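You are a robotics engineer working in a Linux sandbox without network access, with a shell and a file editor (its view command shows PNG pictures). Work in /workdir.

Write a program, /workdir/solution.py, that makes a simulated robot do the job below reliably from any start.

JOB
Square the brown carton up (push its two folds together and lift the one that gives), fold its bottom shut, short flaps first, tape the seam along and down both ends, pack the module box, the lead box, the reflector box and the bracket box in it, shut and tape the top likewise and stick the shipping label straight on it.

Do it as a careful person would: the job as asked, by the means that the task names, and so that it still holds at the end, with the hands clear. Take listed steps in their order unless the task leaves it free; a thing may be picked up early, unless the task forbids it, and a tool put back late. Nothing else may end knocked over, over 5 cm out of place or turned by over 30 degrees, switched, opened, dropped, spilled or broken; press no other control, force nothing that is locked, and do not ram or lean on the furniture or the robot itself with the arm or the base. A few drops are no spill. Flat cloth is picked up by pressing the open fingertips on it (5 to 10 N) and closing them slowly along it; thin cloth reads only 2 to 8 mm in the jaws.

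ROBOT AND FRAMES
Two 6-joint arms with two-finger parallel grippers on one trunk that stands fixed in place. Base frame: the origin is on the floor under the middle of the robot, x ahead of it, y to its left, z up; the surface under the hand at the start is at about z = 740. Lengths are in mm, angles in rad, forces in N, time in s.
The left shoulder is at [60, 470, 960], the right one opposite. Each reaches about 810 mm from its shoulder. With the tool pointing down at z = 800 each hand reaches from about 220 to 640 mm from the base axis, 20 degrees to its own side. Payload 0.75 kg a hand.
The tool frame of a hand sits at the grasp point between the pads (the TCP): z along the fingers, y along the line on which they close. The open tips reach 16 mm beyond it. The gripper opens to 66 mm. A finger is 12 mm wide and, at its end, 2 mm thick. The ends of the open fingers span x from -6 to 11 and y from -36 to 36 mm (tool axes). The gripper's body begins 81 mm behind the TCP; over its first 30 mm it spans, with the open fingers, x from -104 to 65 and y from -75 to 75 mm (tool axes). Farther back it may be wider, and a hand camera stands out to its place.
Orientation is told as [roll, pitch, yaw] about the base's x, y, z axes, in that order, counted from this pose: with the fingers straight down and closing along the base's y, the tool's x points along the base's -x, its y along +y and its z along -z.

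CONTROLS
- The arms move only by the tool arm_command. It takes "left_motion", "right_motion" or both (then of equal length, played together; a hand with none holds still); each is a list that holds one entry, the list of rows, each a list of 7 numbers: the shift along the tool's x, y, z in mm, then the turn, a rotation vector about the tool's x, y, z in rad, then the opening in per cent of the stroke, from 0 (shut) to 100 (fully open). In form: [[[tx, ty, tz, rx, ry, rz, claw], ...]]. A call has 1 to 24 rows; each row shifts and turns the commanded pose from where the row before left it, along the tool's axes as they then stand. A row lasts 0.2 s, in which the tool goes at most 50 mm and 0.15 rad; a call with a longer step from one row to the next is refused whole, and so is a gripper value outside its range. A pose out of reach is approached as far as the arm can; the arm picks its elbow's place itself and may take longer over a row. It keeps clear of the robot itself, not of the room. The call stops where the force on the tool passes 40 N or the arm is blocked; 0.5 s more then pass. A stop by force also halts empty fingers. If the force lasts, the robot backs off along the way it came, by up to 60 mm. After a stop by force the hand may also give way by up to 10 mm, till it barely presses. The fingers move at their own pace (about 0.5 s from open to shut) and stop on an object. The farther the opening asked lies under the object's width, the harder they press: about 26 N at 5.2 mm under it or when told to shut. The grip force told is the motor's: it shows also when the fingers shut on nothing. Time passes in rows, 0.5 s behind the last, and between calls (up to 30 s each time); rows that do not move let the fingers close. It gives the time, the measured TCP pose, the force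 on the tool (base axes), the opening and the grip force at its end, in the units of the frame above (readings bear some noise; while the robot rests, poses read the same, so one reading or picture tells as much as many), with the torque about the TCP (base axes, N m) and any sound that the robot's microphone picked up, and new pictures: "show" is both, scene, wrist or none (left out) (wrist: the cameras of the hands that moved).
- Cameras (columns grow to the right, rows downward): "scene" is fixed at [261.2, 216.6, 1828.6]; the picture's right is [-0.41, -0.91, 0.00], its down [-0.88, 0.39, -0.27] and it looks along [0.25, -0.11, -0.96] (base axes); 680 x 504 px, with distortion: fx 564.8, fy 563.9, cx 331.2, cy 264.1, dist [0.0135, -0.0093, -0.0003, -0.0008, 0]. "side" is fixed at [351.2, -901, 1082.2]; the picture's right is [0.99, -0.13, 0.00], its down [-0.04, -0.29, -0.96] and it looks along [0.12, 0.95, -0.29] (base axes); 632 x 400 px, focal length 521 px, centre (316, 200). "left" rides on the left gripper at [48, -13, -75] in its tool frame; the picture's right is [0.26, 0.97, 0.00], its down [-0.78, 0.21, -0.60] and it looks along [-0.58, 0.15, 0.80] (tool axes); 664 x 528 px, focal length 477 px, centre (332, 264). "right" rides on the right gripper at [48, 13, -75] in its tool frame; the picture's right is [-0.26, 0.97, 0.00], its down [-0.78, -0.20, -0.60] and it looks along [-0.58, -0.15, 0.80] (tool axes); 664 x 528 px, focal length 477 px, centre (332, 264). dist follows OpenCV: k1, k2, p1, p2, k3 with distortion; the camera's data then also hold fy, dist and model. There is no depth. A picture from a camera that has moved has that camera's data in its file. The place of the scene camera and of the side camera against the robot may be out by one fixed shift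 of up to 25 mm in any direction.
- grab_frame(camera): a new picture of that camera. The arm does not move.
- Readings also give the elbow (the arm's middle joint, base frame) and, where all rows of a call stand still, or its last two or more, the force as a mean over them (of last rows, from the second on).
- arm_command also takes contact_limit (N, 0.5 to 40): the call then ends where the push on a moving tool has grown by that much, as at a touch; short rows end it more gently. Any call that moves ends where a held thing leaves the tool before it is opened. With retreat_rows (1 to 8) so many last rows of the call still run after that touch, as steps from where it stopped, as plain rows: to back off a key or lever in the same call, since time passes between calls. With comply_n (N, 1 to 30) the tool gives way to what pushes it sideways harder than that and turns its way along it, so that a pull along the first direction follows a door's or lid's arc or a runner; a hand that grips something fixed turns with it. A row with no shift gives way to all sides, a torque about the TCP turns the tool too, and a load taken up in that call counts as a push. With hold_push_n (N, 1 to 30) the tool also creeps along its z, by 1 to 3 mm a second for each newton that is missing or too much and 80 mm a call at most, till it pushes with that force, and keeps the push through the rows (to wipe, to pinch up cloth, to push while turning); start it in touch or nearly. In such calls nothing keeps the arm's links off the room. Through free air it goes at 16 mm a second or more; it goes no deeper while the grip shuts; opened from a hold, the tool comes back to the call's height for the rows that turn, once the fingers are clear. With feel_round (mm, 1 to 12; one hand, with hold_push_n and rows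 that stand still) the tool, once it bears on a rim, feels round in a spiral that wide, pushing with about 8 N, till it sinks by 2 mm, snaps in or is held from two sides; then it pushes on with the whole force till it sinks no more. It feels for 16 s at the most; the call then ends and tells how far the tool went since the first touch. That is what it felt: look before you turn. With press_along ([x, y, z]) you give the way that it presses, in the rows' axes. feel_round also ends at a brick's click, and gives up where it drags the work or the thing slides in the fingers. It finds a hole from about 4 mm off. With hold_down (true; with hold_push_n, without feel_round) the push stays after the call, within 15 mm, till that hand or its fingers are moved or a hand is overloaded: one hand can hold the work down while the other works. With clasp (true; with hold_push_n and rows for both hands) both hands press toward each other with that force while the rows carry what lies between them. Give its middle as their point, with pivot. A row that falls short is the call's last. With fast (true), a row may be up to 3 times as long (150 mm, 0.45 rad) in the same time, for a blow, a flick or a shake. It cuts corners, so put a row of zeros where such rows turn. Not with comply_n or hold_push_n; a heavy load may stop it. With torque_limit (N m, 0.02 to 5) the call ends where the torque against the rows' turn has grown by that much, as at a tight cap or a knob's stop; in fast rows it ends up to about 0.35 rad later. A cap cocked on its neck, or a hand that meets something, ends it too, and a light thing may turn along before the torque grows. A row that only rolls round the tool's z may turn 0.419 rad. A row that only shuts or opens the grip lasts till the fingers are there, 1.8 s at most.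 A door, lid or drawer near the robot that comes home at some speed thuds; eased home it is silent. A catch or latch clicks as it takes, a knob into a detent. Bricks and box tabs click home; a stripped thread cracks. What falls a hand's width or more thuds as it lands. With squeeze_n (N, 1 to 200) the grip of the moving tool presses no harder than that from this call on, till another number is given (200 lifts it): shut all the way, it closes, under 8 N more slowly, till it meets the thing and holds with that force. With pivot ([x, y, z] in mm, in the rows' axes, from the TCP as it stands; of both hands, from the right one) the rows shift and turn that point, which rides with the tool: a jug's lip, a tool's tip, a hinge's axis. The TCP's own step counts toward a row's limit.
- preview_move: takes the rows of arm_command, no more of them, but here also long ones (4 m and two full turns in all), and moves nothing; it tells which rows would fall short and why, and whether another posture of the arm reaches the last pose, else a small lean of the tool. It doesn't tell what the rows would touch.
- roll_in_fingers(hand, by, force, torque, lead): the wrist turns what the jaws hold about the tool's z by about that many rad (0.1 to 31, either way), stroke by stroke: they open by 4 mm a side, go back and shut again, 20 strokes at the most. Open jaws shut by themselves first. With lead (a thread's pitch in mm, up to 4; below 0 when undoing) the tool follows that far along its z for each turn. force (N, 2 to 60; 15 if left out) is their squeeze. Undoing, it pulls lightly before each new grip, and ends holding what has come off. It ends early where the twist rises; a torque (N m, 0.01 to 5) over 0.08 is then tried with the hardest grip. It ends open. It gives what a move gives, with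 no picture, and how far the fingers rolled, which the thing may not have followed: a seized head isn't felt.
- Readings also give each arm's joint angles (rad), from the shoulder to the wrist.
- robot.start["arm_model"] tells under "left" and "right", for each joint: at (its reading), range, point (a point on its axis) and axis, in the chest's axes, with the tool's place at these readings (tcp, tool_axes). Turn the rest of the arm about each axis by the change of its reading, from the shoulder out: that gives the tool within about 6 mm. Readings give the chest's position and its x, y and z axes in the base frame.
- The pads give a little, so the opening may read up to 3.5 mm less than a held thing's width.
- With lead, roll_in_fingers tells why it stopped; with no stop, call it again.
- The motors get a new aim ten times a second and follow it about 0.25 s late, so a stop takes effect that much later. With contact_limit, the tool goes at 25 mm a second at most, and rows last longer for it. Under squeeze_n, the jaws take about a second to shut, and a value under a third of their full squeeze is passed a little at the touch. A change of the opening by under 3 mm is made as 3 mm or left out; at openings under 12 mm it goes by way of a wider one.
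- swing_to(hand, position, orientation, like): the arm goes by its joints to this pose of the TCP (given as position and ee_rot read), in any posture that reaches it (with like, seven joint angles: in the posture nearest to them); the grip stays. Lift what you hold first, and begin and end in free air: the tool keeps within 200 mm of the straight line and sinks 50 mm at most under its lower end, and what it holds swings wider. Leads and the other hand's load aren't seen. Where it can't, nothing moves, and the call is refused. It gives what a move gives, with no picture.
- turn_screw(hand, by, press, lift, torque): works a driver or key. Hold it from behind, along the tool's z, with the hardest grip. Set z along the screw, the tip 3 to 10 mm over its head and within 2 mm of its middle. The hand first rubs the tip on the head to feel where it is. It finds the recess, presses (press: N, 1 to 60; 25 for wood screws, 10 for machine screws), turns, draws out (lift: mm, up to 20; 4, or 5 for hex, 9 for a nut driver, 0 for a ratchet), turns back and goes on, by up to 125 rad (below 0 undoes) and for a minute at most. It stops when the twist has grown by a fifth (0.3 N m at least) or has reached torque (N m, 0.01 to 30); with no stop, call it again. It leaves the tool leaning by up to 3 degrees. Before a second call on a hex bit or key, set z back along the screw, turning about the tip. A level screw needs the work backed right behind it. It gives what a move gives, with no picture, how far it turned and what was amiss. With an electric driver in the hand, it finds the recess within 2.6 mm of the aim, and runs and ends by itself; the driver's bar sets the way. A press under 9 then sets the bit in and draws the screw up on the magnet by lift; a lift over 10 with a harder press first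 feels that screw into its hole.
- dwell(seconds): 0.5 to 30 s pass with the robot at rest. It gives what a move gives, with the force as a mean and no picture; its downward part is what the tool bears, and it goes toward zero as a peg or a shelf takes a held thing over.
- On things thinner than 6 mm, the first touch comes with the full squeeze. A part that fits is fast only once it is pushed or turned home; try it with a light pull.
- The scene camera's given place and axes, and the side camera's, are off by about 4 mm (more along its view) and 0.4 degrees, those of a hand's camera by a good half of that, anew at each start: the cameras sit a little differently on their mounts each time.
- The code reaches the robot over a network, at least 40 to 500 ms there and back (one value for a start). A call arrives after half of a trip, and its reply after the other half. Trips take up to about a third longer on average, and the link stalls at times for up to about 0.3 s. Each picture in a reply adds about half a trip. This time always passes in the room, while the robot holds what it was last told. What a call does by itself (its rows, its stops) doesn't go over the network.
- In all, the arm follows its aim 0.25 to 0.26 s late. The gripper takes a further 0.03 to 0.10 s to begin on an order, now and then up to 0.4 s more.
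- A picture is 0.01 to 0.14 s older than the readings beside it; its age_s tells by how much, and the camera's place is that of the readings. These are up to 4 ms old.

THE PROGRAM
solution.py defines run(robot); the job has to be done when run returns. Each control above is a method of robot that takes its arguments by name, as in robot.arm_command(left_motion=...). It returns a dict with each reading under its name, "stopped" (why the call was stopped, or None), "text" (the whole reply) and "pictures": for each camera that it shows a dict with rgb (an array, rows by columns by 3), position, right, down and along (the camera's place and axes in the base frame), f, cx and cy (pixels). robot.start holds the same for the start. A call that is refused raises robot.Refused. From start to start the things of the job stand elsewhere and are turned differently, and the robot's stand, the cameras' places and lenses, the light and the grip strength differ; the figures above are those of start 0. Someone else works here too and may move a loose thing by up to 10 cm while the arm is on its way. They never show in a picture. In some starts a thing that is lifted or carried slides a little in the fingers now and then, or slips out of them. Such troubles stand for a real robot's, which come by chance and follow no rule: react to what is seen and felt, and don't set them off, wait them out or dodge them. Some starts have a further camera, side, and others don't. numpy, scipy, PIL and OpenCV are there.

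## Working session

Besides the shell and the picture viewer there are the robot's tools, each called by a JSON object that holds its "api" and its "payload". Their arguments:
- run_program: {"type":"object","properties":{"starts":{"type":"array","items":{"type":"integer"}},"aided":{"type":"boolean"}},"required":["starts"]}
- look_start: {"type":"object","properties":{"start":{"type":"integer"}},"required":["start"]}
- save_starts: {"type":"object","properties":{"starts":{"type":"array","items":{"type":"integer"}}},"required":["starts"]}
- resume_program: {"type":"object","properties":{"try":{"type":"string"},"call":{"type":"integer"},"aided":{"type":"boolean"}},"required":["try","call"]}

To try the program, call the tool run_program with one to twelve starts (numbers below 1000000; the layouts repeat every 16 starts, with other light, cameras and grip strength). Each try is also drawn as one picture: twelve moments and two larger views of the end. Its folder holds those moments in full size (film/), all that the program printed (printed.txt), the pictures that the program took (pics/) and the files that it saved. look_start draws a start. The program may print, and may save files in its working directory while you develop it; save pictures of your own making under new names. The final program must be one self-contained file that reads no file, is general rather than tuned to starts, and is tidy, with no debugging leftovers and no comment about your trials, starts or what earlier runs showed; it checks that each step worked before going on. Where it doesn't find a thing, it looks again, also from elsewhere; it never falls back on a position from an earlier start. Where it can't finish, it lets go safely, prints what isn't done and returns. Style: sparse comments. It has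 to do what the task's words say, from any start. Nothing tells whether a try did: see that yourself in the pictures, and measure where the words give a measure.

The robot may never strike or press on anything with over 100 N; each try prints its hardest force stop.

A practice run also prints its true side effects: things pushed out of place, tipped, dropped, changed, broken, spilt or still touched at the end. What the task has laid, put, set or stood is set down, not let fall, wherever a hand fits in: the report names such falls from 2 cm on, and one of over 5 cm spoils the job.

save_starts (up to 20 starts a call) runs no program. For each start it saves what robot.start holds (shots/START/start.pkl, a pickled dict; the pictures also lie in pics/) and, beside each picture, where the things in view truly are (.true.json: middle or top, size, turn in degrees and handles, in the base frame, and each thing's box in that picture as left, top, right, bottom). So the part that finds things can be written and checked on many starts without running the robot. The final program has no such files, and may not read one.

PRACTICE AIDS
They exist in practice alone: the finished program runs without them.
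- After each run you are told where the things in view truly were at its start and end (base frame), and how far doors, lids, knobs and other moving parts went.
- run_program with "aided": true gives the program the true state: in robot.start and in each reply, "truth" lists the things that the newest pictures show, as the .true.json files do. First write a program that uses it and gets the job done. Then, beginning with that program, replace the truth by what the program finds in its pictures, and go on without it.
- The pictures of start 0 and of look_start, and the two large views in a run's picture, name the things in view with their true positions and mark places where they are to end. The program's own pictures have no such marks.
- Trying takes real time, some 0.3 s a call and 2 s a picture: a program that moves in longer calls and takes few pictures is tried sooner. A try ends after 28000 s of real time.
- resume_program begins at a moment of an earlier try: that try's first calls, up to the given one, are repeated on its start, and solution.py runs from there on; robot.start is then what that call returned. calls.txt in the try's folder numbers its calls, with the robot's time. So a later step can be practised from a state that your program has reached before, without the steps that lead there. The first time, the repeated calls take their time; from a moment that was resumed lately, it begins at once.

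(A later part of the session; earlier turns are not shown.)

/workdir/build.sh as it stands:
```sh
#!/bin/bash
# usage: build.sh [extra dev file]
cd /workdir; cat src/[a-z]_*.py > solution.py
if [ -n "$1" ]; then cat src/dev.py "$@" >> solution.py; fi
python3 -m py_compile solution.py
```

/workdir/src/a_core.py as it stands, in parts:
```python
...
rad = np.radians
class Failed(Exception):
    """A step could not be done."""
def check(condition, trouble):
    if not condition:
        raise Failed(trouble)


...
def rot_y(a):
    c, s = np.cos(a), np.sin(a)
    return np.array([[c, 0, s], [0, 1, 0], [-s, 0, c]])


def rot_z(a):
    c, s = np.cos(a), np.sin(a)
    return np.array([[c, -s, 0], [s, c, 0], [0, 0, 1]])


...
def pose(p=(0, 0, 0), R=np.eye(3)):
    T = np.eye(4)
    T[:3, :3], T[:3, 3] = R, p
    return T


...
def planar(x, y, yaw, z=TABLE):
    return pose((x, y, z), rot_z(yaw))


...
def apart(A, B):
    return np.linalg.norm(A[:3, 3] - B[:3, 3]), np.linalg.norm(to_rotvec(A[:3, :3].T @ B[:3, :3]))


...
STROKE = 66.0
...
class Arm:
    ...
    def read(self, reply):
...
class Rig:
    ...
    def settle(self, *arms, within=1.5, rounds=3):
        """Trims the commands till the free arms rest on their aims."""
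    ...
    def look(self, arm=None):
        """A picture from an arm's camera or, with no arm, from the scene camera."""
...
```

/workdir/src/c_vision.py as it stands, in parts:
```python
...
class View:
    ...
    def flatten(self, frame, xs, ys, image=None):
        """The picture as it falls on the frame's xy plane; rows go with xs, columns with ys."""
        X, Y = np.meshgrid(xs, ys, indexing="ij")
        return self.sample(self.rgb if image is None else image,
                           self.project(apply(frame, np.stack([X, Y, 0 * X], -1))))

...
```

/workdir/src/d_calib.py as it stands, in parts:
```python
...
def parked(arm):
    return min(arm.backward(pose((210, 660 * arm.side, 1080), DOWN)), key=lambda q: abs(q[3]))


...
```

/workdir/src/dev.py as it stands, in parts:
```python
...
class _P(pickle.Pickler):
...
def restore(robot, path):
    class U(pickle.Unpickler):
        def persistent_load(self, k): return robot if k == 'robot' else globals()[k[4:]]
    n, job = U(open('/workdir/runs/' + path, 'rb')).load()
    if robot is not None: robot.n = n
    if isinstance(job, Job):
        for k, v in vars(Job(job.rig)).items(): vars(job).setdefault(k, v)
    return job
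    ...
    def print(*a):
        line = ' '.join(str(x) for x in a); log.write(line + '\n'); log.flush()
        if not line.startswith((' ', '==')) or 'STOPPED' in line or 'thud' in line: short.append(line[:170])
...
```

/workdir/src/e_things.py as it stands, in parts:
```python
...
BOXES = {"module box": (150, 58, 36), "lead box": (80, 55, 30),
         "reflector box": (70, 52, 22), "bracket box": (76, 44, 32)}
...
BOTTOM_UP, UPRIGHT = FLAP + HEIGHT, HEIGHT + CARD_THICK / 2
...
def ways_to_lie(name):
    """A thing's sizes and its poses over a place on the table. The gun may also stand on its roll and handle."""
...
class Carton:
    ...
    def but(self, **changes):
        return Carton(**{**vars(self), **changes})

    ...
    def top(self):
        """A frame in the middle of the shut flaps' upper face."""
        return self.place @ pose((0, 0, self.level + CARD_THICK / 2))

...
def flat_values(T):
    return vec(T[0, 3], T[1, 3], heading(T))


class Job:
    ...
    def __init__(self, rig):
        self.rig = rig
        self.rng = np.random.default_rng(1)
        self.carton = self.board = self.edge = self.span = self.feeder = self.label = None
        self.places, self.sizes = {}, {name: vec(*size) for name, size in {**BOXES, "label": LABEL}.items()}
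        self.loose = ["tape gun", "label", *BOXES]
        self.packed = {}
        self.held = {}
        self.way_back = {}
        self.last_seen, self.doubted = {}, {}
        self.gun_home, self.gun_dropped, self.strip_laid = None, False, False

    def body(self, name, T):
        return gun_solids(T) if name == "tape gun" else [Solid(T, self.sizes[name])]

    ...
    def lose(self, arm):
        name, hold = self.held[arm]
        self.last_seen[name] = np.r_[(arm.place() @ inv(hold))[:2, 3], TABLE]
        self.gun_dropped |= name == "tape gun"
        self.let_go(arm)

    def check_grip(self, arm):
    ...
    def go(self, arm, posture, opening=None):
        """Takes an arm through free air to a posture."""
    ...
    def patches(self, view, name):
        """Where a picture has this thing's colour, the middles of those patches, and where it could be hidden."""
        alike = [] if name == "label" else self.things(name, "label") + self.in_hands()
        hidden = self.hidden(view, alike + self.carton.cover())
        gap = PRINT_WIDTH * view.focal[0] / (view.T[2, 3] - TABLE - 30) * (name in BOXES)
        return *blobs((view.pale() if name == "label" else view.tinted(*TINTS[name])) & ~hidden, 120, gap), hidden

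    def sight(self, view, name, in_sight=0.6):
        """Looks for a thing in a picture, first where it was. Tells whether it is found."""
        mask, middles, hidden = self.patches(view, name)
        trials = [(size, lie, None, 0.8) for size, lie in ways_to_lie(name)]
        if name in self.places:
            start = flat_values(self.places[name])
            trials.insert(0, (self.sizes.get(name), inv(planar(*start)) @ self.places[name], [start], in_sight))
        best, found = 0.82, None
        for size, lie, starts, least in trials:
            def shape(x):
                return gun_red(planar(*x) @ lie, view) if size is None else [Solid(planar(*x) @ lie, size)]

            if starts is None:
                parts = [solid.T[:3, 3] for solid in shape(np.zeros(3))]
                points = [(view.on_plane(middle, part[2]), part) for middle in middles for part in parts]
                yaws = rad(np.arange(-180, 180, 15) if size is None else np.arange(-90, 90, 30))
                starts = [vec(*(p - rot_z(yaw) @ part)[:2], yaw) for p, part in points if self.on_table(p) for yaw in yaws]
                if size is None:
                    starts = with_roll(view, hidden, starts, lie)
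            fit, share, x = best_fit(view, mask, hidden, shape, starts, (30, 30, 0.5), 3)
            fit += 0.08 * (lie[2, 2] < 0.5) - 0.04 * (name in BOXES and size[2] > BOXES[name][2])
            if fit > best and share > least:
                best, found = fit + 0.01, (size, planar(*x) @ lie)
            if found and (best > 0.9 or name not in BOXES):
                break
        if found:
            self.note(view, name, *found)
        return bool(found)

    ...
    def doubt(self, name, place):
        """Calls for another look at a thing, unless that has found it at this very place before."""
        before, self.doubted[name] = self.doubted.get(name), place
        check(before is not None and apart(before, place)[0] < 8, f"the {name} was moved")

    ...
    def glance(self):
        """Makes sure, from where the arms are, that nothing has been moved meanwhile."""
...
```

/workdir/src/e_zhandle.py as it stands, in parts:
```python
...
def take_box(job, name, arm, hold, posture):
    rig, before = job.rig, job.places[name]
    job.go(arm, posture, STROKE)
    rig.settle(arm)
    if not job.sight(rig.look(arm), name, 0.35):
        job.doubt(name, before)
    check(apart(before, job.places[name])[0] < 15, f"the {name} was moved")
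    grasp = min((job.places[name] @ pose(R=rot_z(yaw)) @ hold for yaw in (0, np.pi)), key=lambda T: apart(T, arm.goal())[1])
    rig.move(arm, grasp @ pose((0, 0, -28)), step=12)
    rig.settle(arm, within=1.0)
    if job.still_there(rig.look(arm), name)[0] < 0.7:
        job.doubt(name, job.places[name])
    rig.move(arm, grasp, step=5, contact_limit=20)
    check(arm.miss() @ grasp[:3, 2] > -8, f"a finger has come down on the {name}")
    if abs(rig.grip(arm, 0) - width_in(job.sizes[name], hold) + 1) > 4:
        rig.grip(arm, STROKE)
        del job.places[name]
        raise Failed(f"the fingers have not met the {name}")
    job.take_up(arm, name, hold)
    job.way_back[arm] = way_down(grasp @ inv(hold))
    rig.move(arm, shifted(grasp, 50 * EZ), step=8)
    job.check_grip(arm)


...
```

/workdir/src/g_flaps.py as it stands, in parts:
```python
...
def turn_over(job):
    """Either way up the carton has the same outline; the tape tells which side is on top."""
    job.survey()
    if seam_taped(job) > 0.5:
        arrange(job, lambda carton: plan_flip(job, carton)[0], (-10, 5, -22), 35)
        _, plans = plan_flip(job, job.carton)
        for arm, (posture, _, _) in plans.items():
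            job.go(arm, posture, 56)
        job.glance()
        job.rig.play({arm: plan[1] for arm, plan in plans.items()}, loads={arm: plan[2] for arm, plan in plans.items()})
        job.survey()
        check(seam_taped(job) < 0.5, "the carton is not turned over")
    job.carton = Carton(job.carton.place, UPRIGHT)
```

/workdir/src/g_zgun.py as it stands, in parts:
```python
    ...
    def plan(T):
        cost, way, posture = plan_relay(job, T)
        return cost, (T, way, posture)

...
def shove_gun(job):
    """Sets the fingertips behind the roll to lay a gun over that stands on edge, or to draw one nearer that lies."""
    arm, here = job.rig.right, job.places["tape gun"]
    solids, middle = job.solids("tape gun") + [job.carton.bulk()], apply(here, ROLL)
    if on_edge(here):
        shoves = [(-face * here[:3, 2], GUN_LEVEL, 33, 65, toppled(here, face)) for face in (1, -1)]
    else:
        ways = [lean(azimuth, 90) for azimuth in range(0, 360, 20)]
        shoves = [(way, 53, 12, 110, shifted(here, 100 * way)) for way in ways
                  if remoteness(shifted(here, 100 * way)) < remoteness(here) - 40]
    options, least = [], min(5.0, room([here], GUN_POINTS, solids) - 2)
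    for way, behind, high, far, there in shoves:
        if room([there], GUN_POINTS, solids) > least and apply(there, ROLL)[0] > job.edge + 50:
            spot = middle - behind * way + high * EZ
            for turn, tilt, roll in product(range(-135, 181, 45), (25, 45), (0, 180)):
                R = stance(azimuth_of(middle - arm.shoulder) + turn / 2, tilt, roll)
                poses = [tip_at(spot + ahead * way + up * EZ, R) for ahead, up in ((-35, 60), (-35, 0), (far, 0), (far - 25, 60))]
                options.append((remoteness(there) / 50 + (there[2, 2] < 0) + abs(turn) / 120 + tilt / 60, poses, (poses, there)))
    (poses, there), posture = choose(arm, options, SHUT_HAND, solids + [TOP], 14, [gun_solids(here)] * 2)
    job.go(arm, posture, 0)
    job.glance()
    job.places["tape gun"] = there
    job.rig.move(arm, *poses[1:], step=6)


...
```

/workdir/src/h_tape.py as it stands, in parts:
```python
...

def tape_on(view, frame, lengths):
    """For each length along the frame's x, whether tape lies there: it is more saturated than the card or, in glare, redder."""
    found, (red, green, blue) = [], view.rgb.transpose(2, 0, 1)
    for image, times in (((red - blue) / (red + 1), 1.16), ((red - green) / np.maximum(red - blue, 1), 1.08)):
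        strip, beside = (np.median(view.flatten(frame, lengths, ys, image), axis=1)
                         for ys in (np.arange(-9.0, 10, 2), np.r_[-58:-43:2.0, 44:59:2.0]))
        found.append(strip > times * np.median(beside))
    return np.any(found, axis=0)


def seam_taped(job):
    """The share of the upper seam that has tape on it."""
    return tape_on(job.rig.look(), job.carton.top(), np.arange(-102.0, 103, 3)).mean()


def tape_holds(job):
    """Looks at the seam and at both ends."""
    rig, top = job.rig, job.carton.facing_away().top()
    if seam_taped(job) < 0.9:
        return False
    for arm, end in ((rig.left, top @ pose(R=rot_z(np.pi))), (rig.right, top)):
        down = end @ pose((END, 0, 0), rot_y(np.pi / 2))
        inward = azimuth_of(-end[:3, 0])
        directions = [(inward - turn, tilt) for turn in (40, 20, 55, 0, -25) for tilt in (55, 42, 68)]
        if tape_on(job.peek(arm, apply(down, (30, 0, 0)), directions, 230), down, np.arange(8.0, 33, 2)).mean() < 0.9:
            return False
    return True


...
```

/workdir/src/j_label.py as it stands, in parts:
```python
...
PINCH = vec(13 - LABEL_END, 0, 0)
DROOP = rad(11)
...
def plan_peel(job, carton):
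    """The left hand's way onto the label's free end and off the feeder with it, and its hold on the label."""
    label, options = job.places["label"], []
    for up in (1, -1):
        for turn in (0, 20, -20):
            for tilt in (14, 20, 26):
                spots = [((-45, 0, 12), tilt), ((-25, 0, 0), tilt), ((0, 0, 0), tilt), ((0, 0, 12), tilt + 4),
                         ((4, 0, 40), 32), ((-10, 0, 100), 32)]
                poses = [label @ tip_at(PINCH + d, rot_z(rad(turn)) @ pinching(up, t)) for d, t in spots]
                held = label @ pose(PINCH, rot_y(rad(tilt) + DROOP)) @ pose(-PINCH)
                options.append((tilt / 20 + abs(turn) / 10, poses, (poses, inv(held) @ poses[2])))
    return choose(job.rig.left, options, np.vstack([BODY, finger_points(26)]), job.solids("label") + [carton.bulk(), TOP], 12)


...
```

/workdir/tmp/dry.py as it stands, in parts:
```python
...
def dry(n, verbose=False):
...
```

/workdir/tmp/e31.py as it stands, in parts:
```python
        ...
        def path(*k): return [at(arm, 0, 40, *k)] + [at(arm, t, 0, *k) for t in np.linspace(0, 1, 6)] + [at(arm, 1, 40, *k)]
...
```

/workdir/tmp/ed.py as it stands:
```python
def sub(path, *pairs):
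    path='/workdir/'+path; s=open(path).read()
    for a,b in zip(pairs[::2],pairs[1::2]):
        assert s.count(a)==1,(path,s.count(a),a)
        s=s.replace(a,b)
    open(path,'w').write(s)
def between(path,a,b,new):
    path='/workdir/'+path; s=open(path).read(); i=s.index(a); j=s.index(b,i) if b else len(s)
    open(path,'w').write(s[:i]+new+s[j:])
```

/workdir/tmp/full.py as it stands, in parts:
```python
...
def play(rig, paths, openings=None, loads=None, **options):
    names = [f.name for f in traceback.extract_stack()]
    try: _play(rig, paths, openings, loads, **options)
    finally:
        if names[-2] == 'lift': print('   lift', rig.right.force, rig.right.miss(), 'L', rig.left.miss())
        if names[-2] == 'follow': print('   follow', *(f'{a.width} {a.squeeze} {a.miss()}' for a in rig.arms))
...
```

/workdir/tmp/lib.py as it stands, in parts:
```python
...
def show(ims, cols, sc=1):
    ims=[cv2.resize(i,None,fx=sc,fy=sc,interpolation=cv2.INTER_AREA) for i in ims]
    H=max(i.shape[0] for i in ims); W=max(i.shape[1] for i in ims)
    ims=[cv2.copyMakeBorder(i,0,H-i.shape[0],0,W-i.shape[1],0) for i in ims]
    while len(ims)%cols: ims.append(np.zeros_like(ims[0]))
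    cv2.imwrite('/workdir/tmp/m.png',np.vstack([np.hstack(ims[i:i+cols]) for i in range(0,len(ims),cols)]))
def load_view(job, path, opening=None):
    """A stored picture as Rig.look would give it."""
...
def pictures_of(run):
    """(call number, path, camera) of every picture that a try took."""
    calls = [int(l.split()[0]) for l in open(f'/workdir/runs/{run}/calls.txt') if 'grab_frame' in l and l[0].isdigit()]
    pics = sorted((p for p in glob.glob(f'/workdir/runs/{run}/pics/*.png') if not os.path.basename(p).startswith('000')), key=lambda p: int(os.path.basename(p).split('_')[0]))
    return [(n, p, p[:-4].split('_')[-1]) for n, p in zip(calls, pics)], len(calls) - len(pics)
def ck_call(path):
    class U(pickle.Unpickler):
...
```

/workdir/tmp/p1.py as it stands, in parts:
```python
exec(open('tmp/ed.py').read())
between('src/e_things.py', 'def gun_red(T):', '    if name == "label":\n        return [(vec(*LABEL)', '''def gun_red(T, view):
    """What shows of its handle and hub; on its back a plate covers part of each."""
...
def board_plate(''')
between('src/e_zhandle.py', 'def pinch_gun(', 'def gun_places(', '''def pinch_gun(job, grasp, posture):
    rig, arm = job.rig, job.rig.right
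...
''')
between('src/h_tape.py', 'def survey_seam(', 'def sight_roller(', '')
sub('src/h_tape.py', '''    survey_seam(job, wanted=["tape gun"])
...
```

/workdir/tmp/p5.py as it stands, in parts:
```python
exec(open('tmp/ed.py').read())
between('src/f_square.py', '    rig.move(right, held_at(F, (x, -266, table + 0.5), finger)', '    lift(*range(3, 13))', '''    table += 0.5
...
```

View /workdir/tmp/m.png

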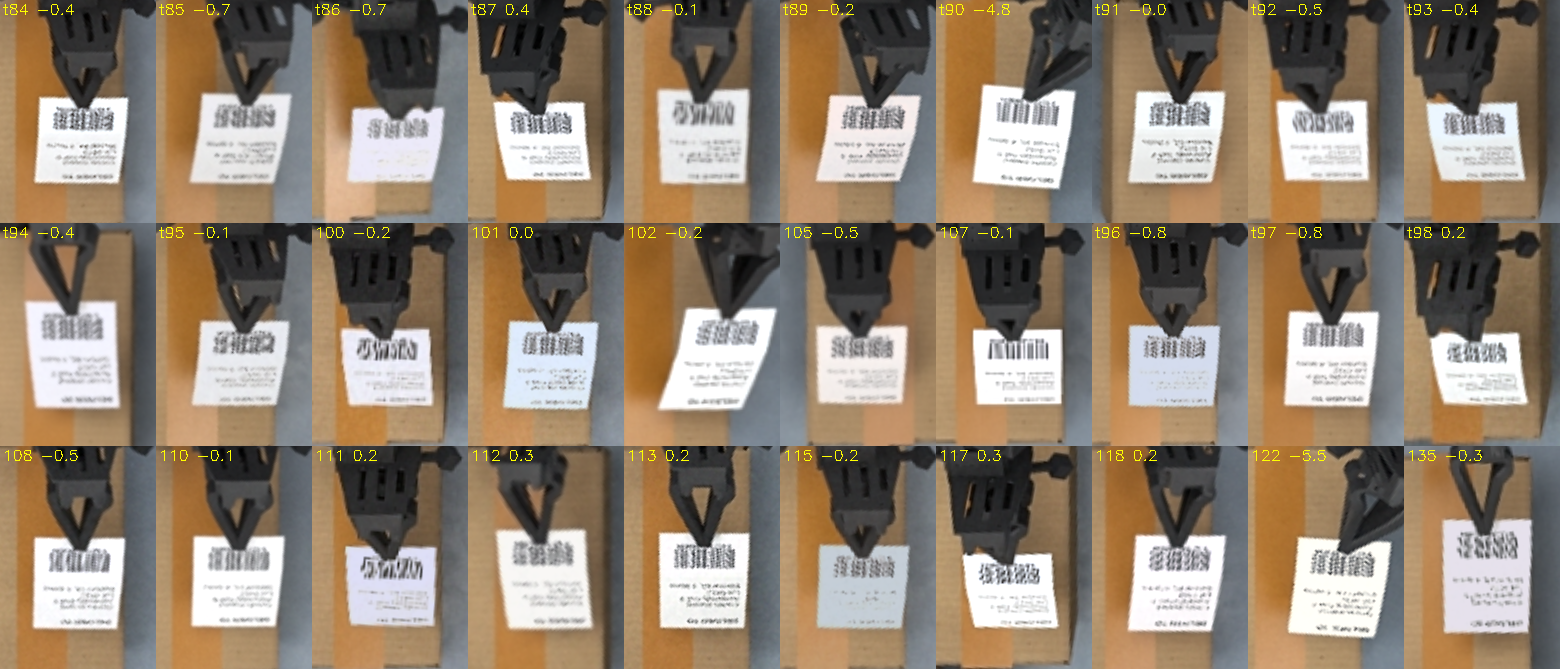

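```bash
cd /workdir && cat > tmp/p.py <<'E'
exec(open('tmp/ed.py').read())
sub('src/j_label.py', """                held = label @ pose(PINCH, rot_y(rad(tilt) + DROOP)) @ pose(-PINCH)
""", """                held = label @ pose(PINCH, rot_z(rad(turn)) @ rot_y(rad(tilt)) @ rot_z(-rad(turn)) @ rot_y(DROOP)) @ pose(-PINCH)
""")
sub('src/e_things.py', """        self.last_seen, self.doubted = {}, {}
        self.gun_home, self.gun_dropped, self.strip_laid = None, False, False
""", """        self.last_seen, self.doubted = {}, {}
        # How unlikely it is that a box stands so high.
        self.unlikely = {(name, height): 0.1 * (height > size[2]) for name, size in BOXES.items() for height in size}
        self.gun_home, self.gun_dropped, self.strip_laid, self.flipped = None, False, False, False
""", """        self.gun_dropped |= name == "tape gun"
""", """        self.gun_dropped |= name == "tape gun"
        self.unlikely.update({(name, height): 0.04 for height in BOXES.get(name, ())[:2]})
""", """    def sight(self, view, name, in_sight=0.6):
        \"\"\"Looks for a thing in a picture, first where it was. Tells whether it is found.\"\"\"
        mask, middles, hidden = self.patches(view, name)
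        trials = [(size, lie, None, 0.8) for size, lie in ways_to_lie(name)]
""", """    def sight(self, view, name, in_sight=0.6, elsewhere=0.8):
        \"\"\"Looks for a thing in a picture, first where it was; so much of it has to show. Tells whether it is found.\"\"\"
        mask, middles, hidden = self.patches(view, name)
        trials = [(size, lie, None, elsewhere) for size, lie in ways_to_lie(name)]
""", """        best, found = 0.82, None
        for size, lie, starts, least in trials:""", """        best, found = 0.0, None
        for size, lie, starts, least in trials:""", """            fit += 0.08 * (lie[2, 2] < 0.5) - 0.04 * (name in BOXES and size[2] > BOXES[name][2])
            if fit > best and share > least:
                best, found = fit + 0.01, (size, planar(*x) @ lie)
""", """            fit, odds = fit + 0.08 * (lie[2, 2] < 0.5), self.unlikely[name, size[2]] if name in BOXES else 0.0
            if fit - min(odds, 0.04) > 0.82 and fit - odds > best and share > least:
                best, found = fit - odds + 0.01, (size, planar(*x) @ lie)
""")
sub('src/e_zhandle.py', """    rig, before = job.rig, job.places[name]
    job.go(arm, posture, STROKE)
    rig.settle(arm)
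    if not job.sight(rig.look(arm), name, 0.35):
        job.doubt(name, before)
    check(apart(before, job.places[name])[0] < 15, f"the {name} was moved")
""", """    rig, before, height = job.rig, job.places[name], job.sizes[name][2]
    job.go(arm, posture, STROKE)
    rig.settle(arm)
    if not job.sight(rig.look(arm), name, 0.35, 0.5):
        job.doubt(name, before)
    job.unlikely[name, height] += 0.08 * (job.sizes[name][2] != height)
    check(apart(before, job.places[name])[0] < 15 and job.sizes[name][2] == height, f"the {name} lies otherwise than it did")
""", """        del job.places[name]
        raise Failed(f"the fingers""", """        del job.places[name]
        job.unlikely[name, height] += 0.06
        raise Failed(f"the fingers""")
between('src/h_tape.py', 'def tape_on', 'def seam_taped', '''def tape_on(view, frame, lengths):
    """For each length along the frame's x, whether tape lies there: it is more saturated than the card or,
    in glare, redder or brighter."""
    def against_card(image):
        strip, *sides = (np.median(view.flatten(frame, lengths, np.arange(y - 8.0, y + 9, 2), image), axis=1) for y in (0, -51, 51))
        return strip / np.maximum(np.median(sides), 1e-3)

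    red, green, blue = view.rgb.transpose(2, 0, 1)
    tinted = (against_card((red - blue) / (red + 1)) > 1.16) | (against_card((red - green) / np.maximum(red - blue, 1)) > 1.08)
    return tinted, against_card(red)


''')
E
python3 tmp/p.py; sed -n '/^def tape_on/,/^def seam_taped/p' src/h_tape.py; cat > tmp/t6.py <<'E'
exec(open('tmp/lib.py').read())
L=np.arange(-102.0, 103, 3)
def stats(job, view, top):
    t,b=tape_on(view, top, L)
    return 'tint %.2f  tint&lit %.2f  +glare %.2f bright %s'%(t.mean(), (t&(b>0.92)).mean(), ((t&(b>0.92))|(b>1.05)).mean(), '/'.join('%.2f'%x for x in np.percentile(b,(0,10,50,90))))
for r in sorted(glob.glob('runs/118_start*')+glob.glob('runs/120_start*')+glob.glob('runs/126_start*')):
    r=r[5:]; P,_=pictures_of(r); row=r.ljust(13)
    for ck in ('ck_07_tape_seam','ck_08_turn_over'):
        p=f'{r}/{ck}.pkl'
        if not os.path.exists('runs/'+p): continue
        job=restore(None,p); n=ck_call(p)
        pic=[q for k,q,c in P if k<=n and c=='scene'][-1]
        row+=' | '+stats(job, load_view(job,pic), job.carton.but(level=BOTTOM_UP).top())
    print(row)
job=restore(None,'126_start109/ck_failed.pkl')
for pic,pl in (('445',(400,43,-8)),('497',(396,51,-6))):
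    print(pic, stats(job, load_view(job,f'126_start109/pics/{pic}_scene.png'), job.carton.but(place=planar(pl[0],pl[1],rad(pl[2]))).top()))
job=restore(None,'126_start115/ck_07_tape_seam.pkl')
for pic,pl in (('385',(402,11,-38)),('467',(401,16,-38))):
    print(pic, stats(job, load_view(job,f'126_start115/pics/{pic}_scene.png'), job.carton.but(place=planar(pl[0],pl[1],rad(pl[2]))).top()))
E
python3 tmp/t6.py
```

```text
def tape_on(view, frame, lengths):
    """For each length along the frame's x, whether tape lies there: it is more saturated than the card or,
    in glare, redder or brighter."""
    def against_card(image):
        strip, *sides = (np.median(view.flatten(frame, lengths, np.arange(y - 8.0, y + 9, 2), image), axis=1) for y in (0, -51, 51))
        return strip / np.maximum(np.median(sides), 1e-3)

    red, green, blue = view.rgb.transpose(2, 0, 1)
    tinted = (against_card((red - blue) / (red + 1)) > 1.16) | (against_card((red - green) / np.maximum(red - blue, 1)) > 1.08)
    return tinted, against_card(red)


def seam_taped(job):
118_start84   | tint 1.00  tint&lit 1.00  +glare 1.00 bright 1.05/1.05/1.06/1.07 | tint 0.00  tint&lit 0.00  +glare 0.90 bright 0.91/1.05/1.30/1.46
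118_start85   | tint 1.00  tint&lit 1.00  +glare 1.00 bright 1.05/1.06/1.07/1.11 | tint 0.00  tint&lit 0.00  +glare 0.84 bright 0.82/0.96/1.32/1.43
118_start86   | tint 1.00  tint&lit 1.00  +glare 1.00 bright 1.08/1.10/1.20/1.28 | tint 0.00  tint&lit 0.00  +glare 0.88 bright 0.81/1.00/1.47/1.73
118_start87   | tint 1.00  tint&lit 1.00  +glare 1.00 bright 1.04/1.05/1.05/1.06 | tint 0.00  tint&lit 0.00  +glare 0.58 bright 0.68/0.80/1.13/1.28
118_start88   | tint 1.00  tint&lit 1.00  +glare 1.00 bright 1.05/1.05/1.06/1.09 | tint 0.00  tint&lit 0.00  +glare 0.94 bright 0.90/1.11/1.59/1.87
118_start89   | tint 1.00  tint&lit 1.00  +glare 1.00 bright 1.08/1.09/1.10/1.14 | tint 0.00  tint&lit 0.00  +glare 0.88 bright 0.82/1.02/1.32/1.48
118_start90   | tint 1.00  tint&lit 1.00  +glare 1.00 bright 1.04/1.04/1.05/1.12 | tint 0.00  tint&lit 0.00  +glare 0.68 bright 0.68/0.85/1.14/1.28
118_start91   | tint 1.00  tint&lit 1.00  +glare 1.00 bright 1.06/1.06/1.07/1.09 | tint 0.00  tint&lit 0.00  +glare 0.94 bright 0.95/1.09/1.49/1.64
118_start92   | tint 1.00  tint&lit 1.00  +glare 1.00 bright 1.04/1.04/1.05/1.05 | tint 0.00  tint&lit 0.00  +glare 0.86 bright 0.86/1.01/1.32/1.57
118_start93   | tint 1.00  tint&lit 1.00  +glare 1.00 bright 1.04/1.04/1.05/1.06 | tint 0.00  tint&lit 0.00  +glare 0.59 bright 0.68/0.81/1.08/1.42
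118_start94   | tint 1.00  tint&lit 1.00  +glare 1.00 bright 1.06/1.06/1.11/1.16 | tint 0.00  tint&lit 0.00  +glare 0.91 bright 0.84/1.05/1.44/1.79
118_start95   | tint 1.00  tint&lit 1.00  +glare 1.00 bright 1.06/1.06/1.09/1.15 | tint 0.00  tint&lit 0.00  +glare 0.80 bright 0.74/0.91/1.26/1.38
120_start100  | tint 1.00  tint&lit 1.00  +glare 1.00 bright 1.03/1.04/1.05/1.06 | tint 0.00  tint&lit 0.00  +glare 0.88 bright 0.81/1.04/1.37/1.59
120_start101  | tint 1.00  tint&lit 1.00  +glare 1.00 bright 1.05/1.05/1.06/1.10 | tint 0.00  tint&lit 0.00  +glare 0.78 bright 0.72/0.95/1.27/1.43
120_start102  | tint 1.00  tint&lit 1.00  +glare 1.00 bright 1.04/1.05/1.07/1.16 | tint 0.00  tint&lit 0.00  +glare 0.51 bright 0.55/0.71/1.05/1.18
120_start103 
120_start104  | tint 1.00  tint&lit 1.00  +glare 1.00 bright 1.03/1.04/1.05/1.06 | tint 0.00  tint&lit 0.00  +glare 0.25 bright 0.58/0.69/0.96/1.09
120_start105  | tint 1.00  tint&lit 1.00  +glare 1.00 bright 1.05/1.06/1.07/1.12 | tint 0.00  tint&lit 0.00  +glare 0.94 bright 0.94/1.13/1.44/1.65
120_start106  | tint 1.00  tint&lit 1.00  +glare 1.00 bright 1.06/1.06/1.07/1.08 | tint 0.00  tint&lit 0.00  +glare 0.80 bright 0.86/0.97/1.33/1.54
120_start107  | tint 1.00  tint&lit 1.00  +glare 1.00 bright 1.04/1.05/1.07/1.11 | tint 0.00  tint&lit 0.00  +glare 0.87 bright 0.82/1.00/1.33/1.54
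120_start96   | tint 1.00  tint&lit 1.00  +glare 1.00 bright 1.04/1.04/1.06/1.10 | tint 0.00  tint&lit 0.00  +glare 0.96 bright 0.86/1.13/1.51/1.86
120_start97   | tint 1.00  tint&lit 1.00  +glare 1.00 bright 1.05/1.05/1.06/1.07 | tint 0.00  tint&lit 0.00  +glare 0.86 bright 0.84/1.01/1.31/1.52
120_start98   | tint 1.00  tint&lit 1.00  +glare 1.00 bright 1.03/1.04/1.04/1.05 | tint 0.03  tint&lit 0.01  +glare 0.20 bright 0.53/0.71/0.97/1.33
120_start99  
126_start108  | tint 1.00  tint&lit 1.00  +glare 1.00 bright 1.04/1.05/1.05/1.06 | tint 0.00  tint&lit 0.00  +glare 0.84 bright 0.89/1.01/1.34/1.50
126_start109  | tint 1.00  tint&lit 1.00  +glare 1.00 bright 1.03/1.03/1.04/1.07
126_start110  | tint 1.00  tint&lit 1.00  +glare 1.00 bright 1.05/1.05/1.06/1.06 | tint 0.01  tint&lit 0.00  +glare 0.81 bright 0.77/0.99/1.34/1.61
126_start111  | tint 1.00  tint&lit 1.00  +glare 1.00 bright 1.05/1.06/1.06/1.09 | tint 0.00  tint&lit 0.00  +glare 0.90 bright 0.88/1.06/1.32/1.62
126_start112  | tint 1.00  tint&lit 1.00  +glare 1.00 bright 1.04/1.05/1.08/1.12 | tint 0.00  tint&lit 0.00  +glare 0.97 bright 0.93/1.17/1.63/2.01
126_start113  | tint 1.00  tint&lit 1.00  +glare 1.00 bright 1.01/1.02/1.05/1.09 | tint 0.01  tint&lit 0.01  +glare 0.90 bright 0.85/1.06/1.42/1.65
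126_start115  | tint 0.97  tint&lit 0.97  +glare 1.00 bright 1.06/1.06/1.06/1.06 | tint 0.00  tint&lit 0.00  +glare 0.86 bright 0.81/0.99/1.34/1.55
126_start117  | tint 1.00  tint&lit 1.00  +glare 1.00 bright 1.04/1.05/1.06/1.08 | tint 0.00  tint&lit 0.00  +glare 0.74 bright 0.66/0.82/1.26/1.45
126_start118  | tint 1.00  tint&lit 1.00  +glare 1.00 bright 1.05/1.05/1.07/1.10 | tint 0.00  tint&lit 0.00  +glare 0.83 bright 0.81/0.98/1.32/1.52
126_start122  | tint 1.00  tint&lit 1.00  +glare 1.00 bright 1.03/1.04/1.06/1.13 | tint 0.01  tint&lit 0.00  +glare 0.51 bright 0.66/0.81/1.06/1.18
126_start135  | tint 1.00  tint&lit 1.00  +glare 1.00 bright 1.06/1.06/1.09/1.12 | tint 0.04  tint&lit 0.03  +glare 0.78 bright 0.66/0.88/1.28/1.50
126_start136  | tint 1.00  tint&lit 1.00  +glare 1.00 bright 1.03/1.03/1.04/1.05 | tint 0.01  tint&lit 0.00  +glare 0.03 bright 0.49/0.61/0.94/1.04
445 tint 0.88  tint&lit 0.00  +glare 0.01 bright 0.30/0.42/0.62/0.67
497 tint 0.88  tint&lit 0.00  +glare 0.01 bright 0.36/0.43/0.62/0.69
385 tint 0.65  tint&lit 0.65  +glare 1.00 bright 1.06/1.07/1.07/1.08
467 tint 0.67  tint&lit 0.67  +glare 1.00 bright 1.06/1.07/1.07/1.07
```

```bash
cd /workdir && cat > tmp/p.py <<'E'
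exec(open('tmp/ed.py').read())
sub('src/h_tape.py', '''    """For each length along the frame's x, whether tape lies there: it is more saturated than the card or,
    in glare, redder or brighter."""
''', '''    """For each length along the frame's x, whether the tape's colour shows there, and the brightness against the card's.
    Tape is more saturated than card or, in glare, redder."""
''', '''    """The share of the upper seam that has tape on it."""
    return tape_on(job.rig.look(), job.carton.top(), np.arange(-102.0, 103, 3)).mean()
''', '''    """Whether tape shows on the upper seam, and the share of the seam that has its colour or its glare."""
    tinted, bright = tape_on(job.rig.look(), job.carton.top(), np.arange(-102.0, 103, 3))
    tinted &= bright > 0.92
    return tinted.mean() > 0.25, (tinted | (bright > 1.035)).mean()
''', '''    if seam_taped(job) < 0.9:
        return False
''', '''    shows, share = seam_taped(job)
    if not shows or share < 0.9:
        return False
''', "down, np.arange(8.0, 33, 2)).mean() < 0.9:", "down, np.arange(8.0, 33, 2))[0].mean() < 0.9:")
sub('src/g_flaps.py', "    if seam_taped(job) > 0.5:\n", "    if not job.flipped or seam_taped(job)[0]:\n",
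"""        job.glance()
        job.rig.play({arm: plan[1] for arm, plan in plans.items()}""", """        job.glance()
        job.flipped = True
        job.rig.play({arm: plan[1] for arm, plan in plans.items()}""",
'check(seam_taped(job) < 0.5, "the', 'check(not seam_taped(job)[0], "the')
E
python3 tmp/p.py; grep -n "seam_taped\|tape_on" src/*.py tmp/dry.py tmp/full.py; cat tmp/full.py tmp/drop2.py; cat src/g_zgun.py
```

```text
src/g_flaps.py:247:    if not job.flipped or seam_taped(job)[0]:
src/g_flaps.py:256:        check(not seam_taped(job)[0], "the carton is not turned over")
src/h_tape.py:297:def tape_on(view, frame, lengths):
src/h_tape.py:309:def seam_taped(job):
src/h_tape.py:311:    tinted, bright = tape_on(job.rig.look(), job.carton.top(), np.arange(-102.0, 103, 3))
src/h_tape.py:319:    shows, share = seam_taped(job)
src/h_tape.py:326:        if tape_on(job.peek(arm, apply(down, (30, 0, 0)), directions, 230), down, np.arange(8.0, 33, 2))[0].mean() < 0.9:
tmp/dry.py:32:tape_on = lambda *a: np.ones(3)
tmp/dry.py:33:def seam_taped(job):
_play = Rig.play
def play(rig, paths, openings=None, loads=None, **options):
    names = [f.name for f in traceback.extract_stack()]
    try: _play(rig, paths, openings, loads, **options)
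    finally:
        if names[-2] == 'lift': print('   lift', rig.right.force, rig.right.miss(), 'L', rig.left.miss())
        if names[-2] == 'follow': print('   follow', *(f'{a.width} {a.squeeze} {a.miss()}' for a in rig.arms))
Rig.play = play
def run(robot): quiet_run(robot, tries=4)
def run(robot):
    seed = int(abs(robot.start['pictures']['scene']['position'][0]) * 1000) % 9973
    def then(job):
        rig = job.rig; rng = np.random.default_rng(seed); when = rng.choice([1, 1, 2, 2, 3]); count = [0]; _call = Rig.call
        recover_gun(job)
        try: taping_cost(job, job.carton, 0)
        except Failed: arrange(job, lambda carton: taping_cost(job, carton), TAPING_AZIMUTHS)
        job.carton = job.carton.facing_away()
        take_gun(job)
        def call(rig, name, **k):
            if rig.right in job.held and name in ('swing_to', 'arm_command') and count[0] is not None:
                count[0] += 1
                if count[0] >= when:
                    count[0] = None; print('DROP at', when, 'TCP', rig.right.place()[:3, 3])
                    _call(rig, 'arm_command', right_motion=[[[0, 0, 0, 0, 0, 0, 100]] * 6]); _call(rig, 'arm_command', right_motion=[[[0, 0, 0, 0, 0, 0, 0]] * 3])
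                    raise Failed('the held thing left the tool')
            return _call(rig, name, **k)
        Rig.call = call
        try:
            job.go(rig.right, plan_track(job, job.carton, job.held[rig.right][1])[1])
            for _ in range(3): rig.grip(rig.right, 0)
        except Failed as e: print(e); back_off(job)
        try: job.park()
        except Failed as e: print('park', e)
        snap(); print('GUN', [(t['centre'], t['yaw'], t['tilt']) for k, t in rig.robot.truth.items() if 'gun' in k]); checkpoint(job, '06_dropped')
        try: recover_gun(job); survey_seam(job, wanted=['tape gun']); print('RECOVERED', flat_values(job.places['tape gun']) * (1, 1, 57.3), job.places['tape gun'][2, 2], 'home', flat_values(job.gun_home) * (1, 1, 57.3))
        except Failed as e: print('NOT RECOVERED', e, [f'{f.name}:{f.lineno}' for f in traceback.extract_tb(e.__traceback__)][1:])
        snap()
    quiet_run(robot, tries=3, until=6, then=then)


# ---------------------------------------------------------------- a gun that has slipped from the fingers

HANDLE_END, GUN_HANG = vec(-133, -18, 0), 287.0


def survey_seam(job, **options):
    job.survey(*(job.carton.but(long=fold) for fold in (50.0, 90.0)), free=("long",), **options)


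def astray(gun, place):
    distance, turn = apart(gun, place)
    return distance > 25 or turn > rad(14)


def plan_relay(job, target):
    """The right hand's way to lift the gun by the end of its handle till it hangs, and to lay it at this place,
    swinging it about its nose. Laid down the other way, it changes face."""
    here, solids = job.places["tape gun"], job.solids("tape gun") + [job.carton.bulk()]
    first, last = apply(here, HANDLE_END), apply(target, HANDLE_END)
    swings = np.linspace(rad(3), rad(55), 9)
    arc = [last + GUN_HANG * (target[:3, 0] * (np.sin(swings[-1]) - np.sin(a)) + np.cos(a) * EZ) - 20 * EZ for a in swings]
    over = [vec(*point[:2], TABLE + GUN_HANG + 25) for point in (first, arc[0])]
    begin, end = azimuth_of(here[2, 2] * here[:3, 0]), azimuth_of(target[:3, 0])
    turn = wrap(end - begin, 360)
    hanging = [pose(over[0] + t * (over[1] - over[0]), rot_z(rad(begin + t * turn)) @ rot_y(np.pi / 2)) @ pose(-HANDLE_END)
               for t in np.linspace(0, 1, 12)]
    check(room(hanging + line(hanging[-1], target), GUN_POINTS, solids) > 15, "the gun's way is barred")
    options = []
    for tilt, roll in product((0, -15, 15), (0, 180)):
        low, high = stance(begin, tilt, roll), stance(end, tilt + 45, roll)
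        way = [pose(first, low), pose(over[0], low), pose(over[1], stance(end, tilt, roll)), pose(over[1], high)]
        way += [pose(point, high) for point in arc] + [pose(last, stance(end, 15, roll))]
        options.append((abs(tilt) / 30 + abs(turn) / 180, reaching(way[0])[:1] + way + reaching(way[-1])[:1], way))
    return rate(job.rig.right, options, np.vstack([BODY, finger_points(GUN_OPENING)]), solids + [TOP], 10)


def relay_gun(job):
    """Lays a gun that has slipped from the fingers in its place or near it, with its hub up."""
    def plan(T):
        cost, way, posture = plan_relay(job, T)
        return cost, (T, way, posture)

    rig, arm = job.rig, job.rig.right
    target, way, posture = cheapest(plan, [(apart(T, job.gun_home)[0] / 100, T) for T in gun_places(job)])
    pinch_gun(job, way[0], posture)
    del job.places["tape gun"]
    try:
        rig.move(arm, *way[1:5], step=10)
        for _ in range(5):
            if arm.force[2] < 15:
                rig.move(arm, shifted(arm.goal(), -5 * EZ))
        sunk = arm.goal()[:3, 3] - way[4][:3, 3]
        rig.move(arm, *(shifted(T, sunk) for T in way[5:-1]), way[-1], step=8)
    finally:
        rig.grip(arm, GUN_OPENING)
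    job.places["tape gun"] = target
    rig.move(arm, reaching(way[-1])[0], step=12)


def toppled(gun, face=1):
    """Where a gun that stands on edge comes to lie when it is pushed over with its hub (1) or its back (-1) up."""
    roll = apply(gun, ROLL) - face * (GUN_LEVEL + 53) * gun[:3, 2]
    return planar(*roll[:2], heading(gun) - face * rad(21), TABLE + GUN_LEVEL) @ pose(R=rot_x(np.pi * (face < 0))) @ pose(-ROLL)


def remoteness(gun):
    return max(np.linalg.norm(apply(gun, end)[:2] - (400, -380)) for end in (HANDLE_END, ROLL))


def shove_gun(job):
    """Sets the fingertips behind the roll to lay a gun over that stands on edge, or to draw one nearer that lies."""
    arm, here = job.rig.right, job.places["tape gun"]
    solids, middle = job.solids("tape gun") + [job.carton.bulk()], apply(here, ROLL)
    if on_edge(here):
        shoves = [(-face * here[:3, 2], GUN_LEVEL, 33, 65, toppled(here, face)) for face in (1, -1)]
    else:
        ways = [lean(azimuth, 90) for azimuth in range(0, 360, 20)]
        shoves = [(way, 53, 12, 110, shifted(here, 100 * way)) for way in ways
                  if remoteness(shifted(here, 100 * way)) < remoteness(here) - 40]
    options, least = [], min(5.0, room([here], GUN_POINTS, solids) - 2)
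    for way, behind, high, far, there in shoves:
        if room([there], GUN_POINTS, solids) > least and apply(there, ROLL)[0] > job.edge + 50:
            spot = middle - behind * way + high * EZ
            for turn, tilt, roll in product(range(-135, 181, 45), (25, 45), (0, 180)):
                R = stance(azimuth_of(middle - arm.shoulder) + turn / 2, tilt, roll)
                poses = [tip_at(spot + ahead * way + up * EZ, R) for ahead, up in ((-35, 60), (-35, 0), (far, 0), (far - 25, 60))]
                options.append((remoteness(there) / 50 + (there[2, 2] < 0) + abs(turn) / 120 + tilt / 60, poses, (poses, there)))
    (poses, there), posture = choose(arm, options, SHUT_HAND, solids + [TOP], 14, [gun_solids(here)] * 2)
    job.go(arm, posture, 0)
    job.glance()
    job.places["tape gun"] = there
    job.rig.move(arm, *poses[1:], step=6)


def slide_to_best(job, candidates):
    slide_gun(job, cheapest(lambda T: (plan_slide(job, job.carton, T)[0], T), candidates, 80))


def slide_home(job):
    slide_to_best(job, [(apart(T, job.gun_home)[0] / 100, T) for T in gun_places(job)])


def draw_gun(job):
    """Slides the gun, the way up that it is, to where it is easier to reach and has more room."""
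    def cost(T):
        lying = [T, toppled(T)] if on_edge(T) else [T]
        nearest = min(apply(there, end)[0] for there in lying for end in (HANDLE_END, ROLL))
        spare = room(lying, GUN_POINTS, job.solids("tape gun") + [job.carton.bulk()])
        return max(map(remoteness, lying)) / 40 + 4 * max(0.0, 1 - spare / 30) ** 2 + 100 * (nearest < job.edge + 20)

    here = job.places["tape gun"]
    costs = [(cost(T), T) for T in (nudged(here, vec(dx, dy, 0, 0, 0, rad(turn))) for dx in range(-240, 81, 40)
                                    for dy in range(-200, 121, 40) for turn in (0, 35, -35, 70, -70))]
    slide_to_best(job, [(it, T) for it, T in costs if it < cost(here) - 0.5])


def recover_gun(job):
    """Finds the gun and, if it has slipped from the fingers, gets it back to its place or near it."""
    for _ in range(8):
        survey_seam(job, wanted=["tape gun"])
        here = job.places["tape gun"]
        job.gun_dropped = job.gun_dropped and all(astray(here, T) for T in gun_places(job))
        if not job.gun_dropped:
            return
        for move in (shove_gun, draw_gun) if on_edge(here) else (slide_home, relay_gun, draw_gun, shove_gun):
            try:
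                move(job)
                break
            except Failed:
                back_off(job)
    raise Failed("the tape gun cannot be got back")


def return_gun(job):
    """Slides the gun back to where it belongs if it has been moved from there."""
    recover_gun(job)
    if astray(job.places["tape gun"], job.gun_home):
        arrange(job, lambda carton: plan_slide(job, carton, job.gun_home)[0], (-40, -20, -60, 0), 60)
        slide_gun(job, job.gun_home)
        job.survey(wanted=["tape gun"])
        check(not astray(job.places["tape gun"], job.gun_home), "the tape gun is not back in its place")
```

```bash
cd /workdir && cat > tmp/p.py <<'E'
exec(open('tmp/ed.py').read())
sub('src/e_things.py', "0.1 * (height > size[2])", "0.06 * (height > size[2])",
"{(name, height): 0.04 for height in", "{(name, height): 0.0 for height in",
"""            fit, odds = fit + 0.08 * (lie[2, 2] < 0.5), self.unlikely[name, size[2]] if name in BOXES else 0.0
            if fit - min(odds, 0.04) > 0.82 and fit - odds > best and share > least:
                best, found = fit - odds + 0.01, (size, planar(*x) @ lie)
""", """            fit += 0.08 * (lie[2, 2] < 0.5) - 0.04 * (name in BOXES and size[2] > BOXES[name][2])
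            likely = fit - (self.unlikely[name, size[2]] if name in BOXES else 0.0)
            if fit > 0.82 and likely > best and share > least:
                best, found = likely + 0.01, (size, planar(*x) @ lie)
""")
E
python3 tmp/p.py; sed -n 25,45p tmp/dry.py
```

```text
    c = job.carton
    if c.lying and c.angle > 30: c.angle = 45.0
    if 'drawn' in vars(job): job.places[job.drawn[0]] = job.drawn[1]; del job.drawn
Job.survey = fake_survey; Job.glance = lambda job: None
Job.sight = lambda *a: True; Job.still_there = lambda *a: (1, 1)
Job.sight_carton = lambda job, view, expected, *a, **k: expected[0]
Rig.look = lambda *a: None
tape_on = lambda *a: np.ones(3)
def seam_taped(job):
    job.n_seam = getattr(job, 'n_seam', 0) + 1
    return 0.0 if job.n_seam == 3 else 1.0
seen_inside = lambda *a: True
sight_label = lambda job, T: T
sight_roller = lambda job, **k: None
press_wall = lambda *a: (12, 7, 0)
Job.look_in_hand = lambda *a: None
_draw = draw_near
def draw_near(job, name):
    B = job.places[name]; job.drawn = (name, shifted(B, -75 * unit((B[:3, 3] - job.rig.left.shoulder) * (1, 1, 0)))); print('   (draw near)', name); _draw(job, name)
_slide, _take = slide_gun, take_box
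def slide_gun(job, T): print('   (slide gun)', (flat_values(T) * (1, 1, 57.3)).round()); _slide(job, T)
```

```bash
cd /workdir && python3 - <<'E'
s=open('tmp/dry.py').read()
s=s.replace("tape_on = lambda *a: np.ones(3)","tape_on = lambda *a: (np.ones(3), np.ones(3))").replace("return 0.0 if job.n_seam == 3 else 1.0","return (False, 0.0) if job.n_seam == 2 else (True, 1.0)")
open('tmp/dry.py','w').write(s)
E
cat > tmp/t7.py <<'E'
exec(open('/workdir/tmp/lib.py').read())
job = restore(None, '126_start136/ck_12_pack.pkl')
for a in job.rig.arms: a.aim = parked(a); a.joints = parked(a)
name='reflector box'
P0,S0=job.places[name],job.sizes[name]
v = load_view(job, '126_start136/pics/660_scene.png')
print(job.sight(v,name), job.sizes[name], flat_values(job.places[name]))
job.places.pop(name)
print(job.sight(v,name), job.sizes[name], flat_values(job.places[name]))
job.places[name],job.sizes[name]=P0,S0
w = load_view(job, '126_start136/pics/663_left.png', 66)
print(job.sight(w,name,0.35,0.5), job.sizes[name], flat_values(job.places[name]))
E
python3 tmp/t7.py; (time python3 tmp/dry.py 10 6) 2>&1 | tail -12; ./build.sh tmp/full.py
```

```text
True [70. 52. 22.] [467.4 371.3  -0.5]
True [70. 52. 22.] [467.4 371.3  -0.5]
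True [70. 52. 22.] [466.9 371.2  -0.5]
   (slide gun) [ 440. -420.    0.]
   (slide gun) [ 413. -384.   -3.]
10 ok 604 calls [399. -10.] az -36 103 th 90 short 88 long 90 {'mod': array([ 0., 44.]), 'lea': array([  0., -36.]), 'ref': array([  0., -30.]), 'bra': array([  0., -30.])}
6 ok 582 calls [399. -10.] az -36 103 th 90 short 88 long 90 {'mod': array([ 0., 44.]), 'lea': array([  0., -36.]), 'ref': array([  0., -30.]), 'bra': array([  0., -30.])}

real	1m7.772s
user	1m7.304s
sys	0m0.538s
```

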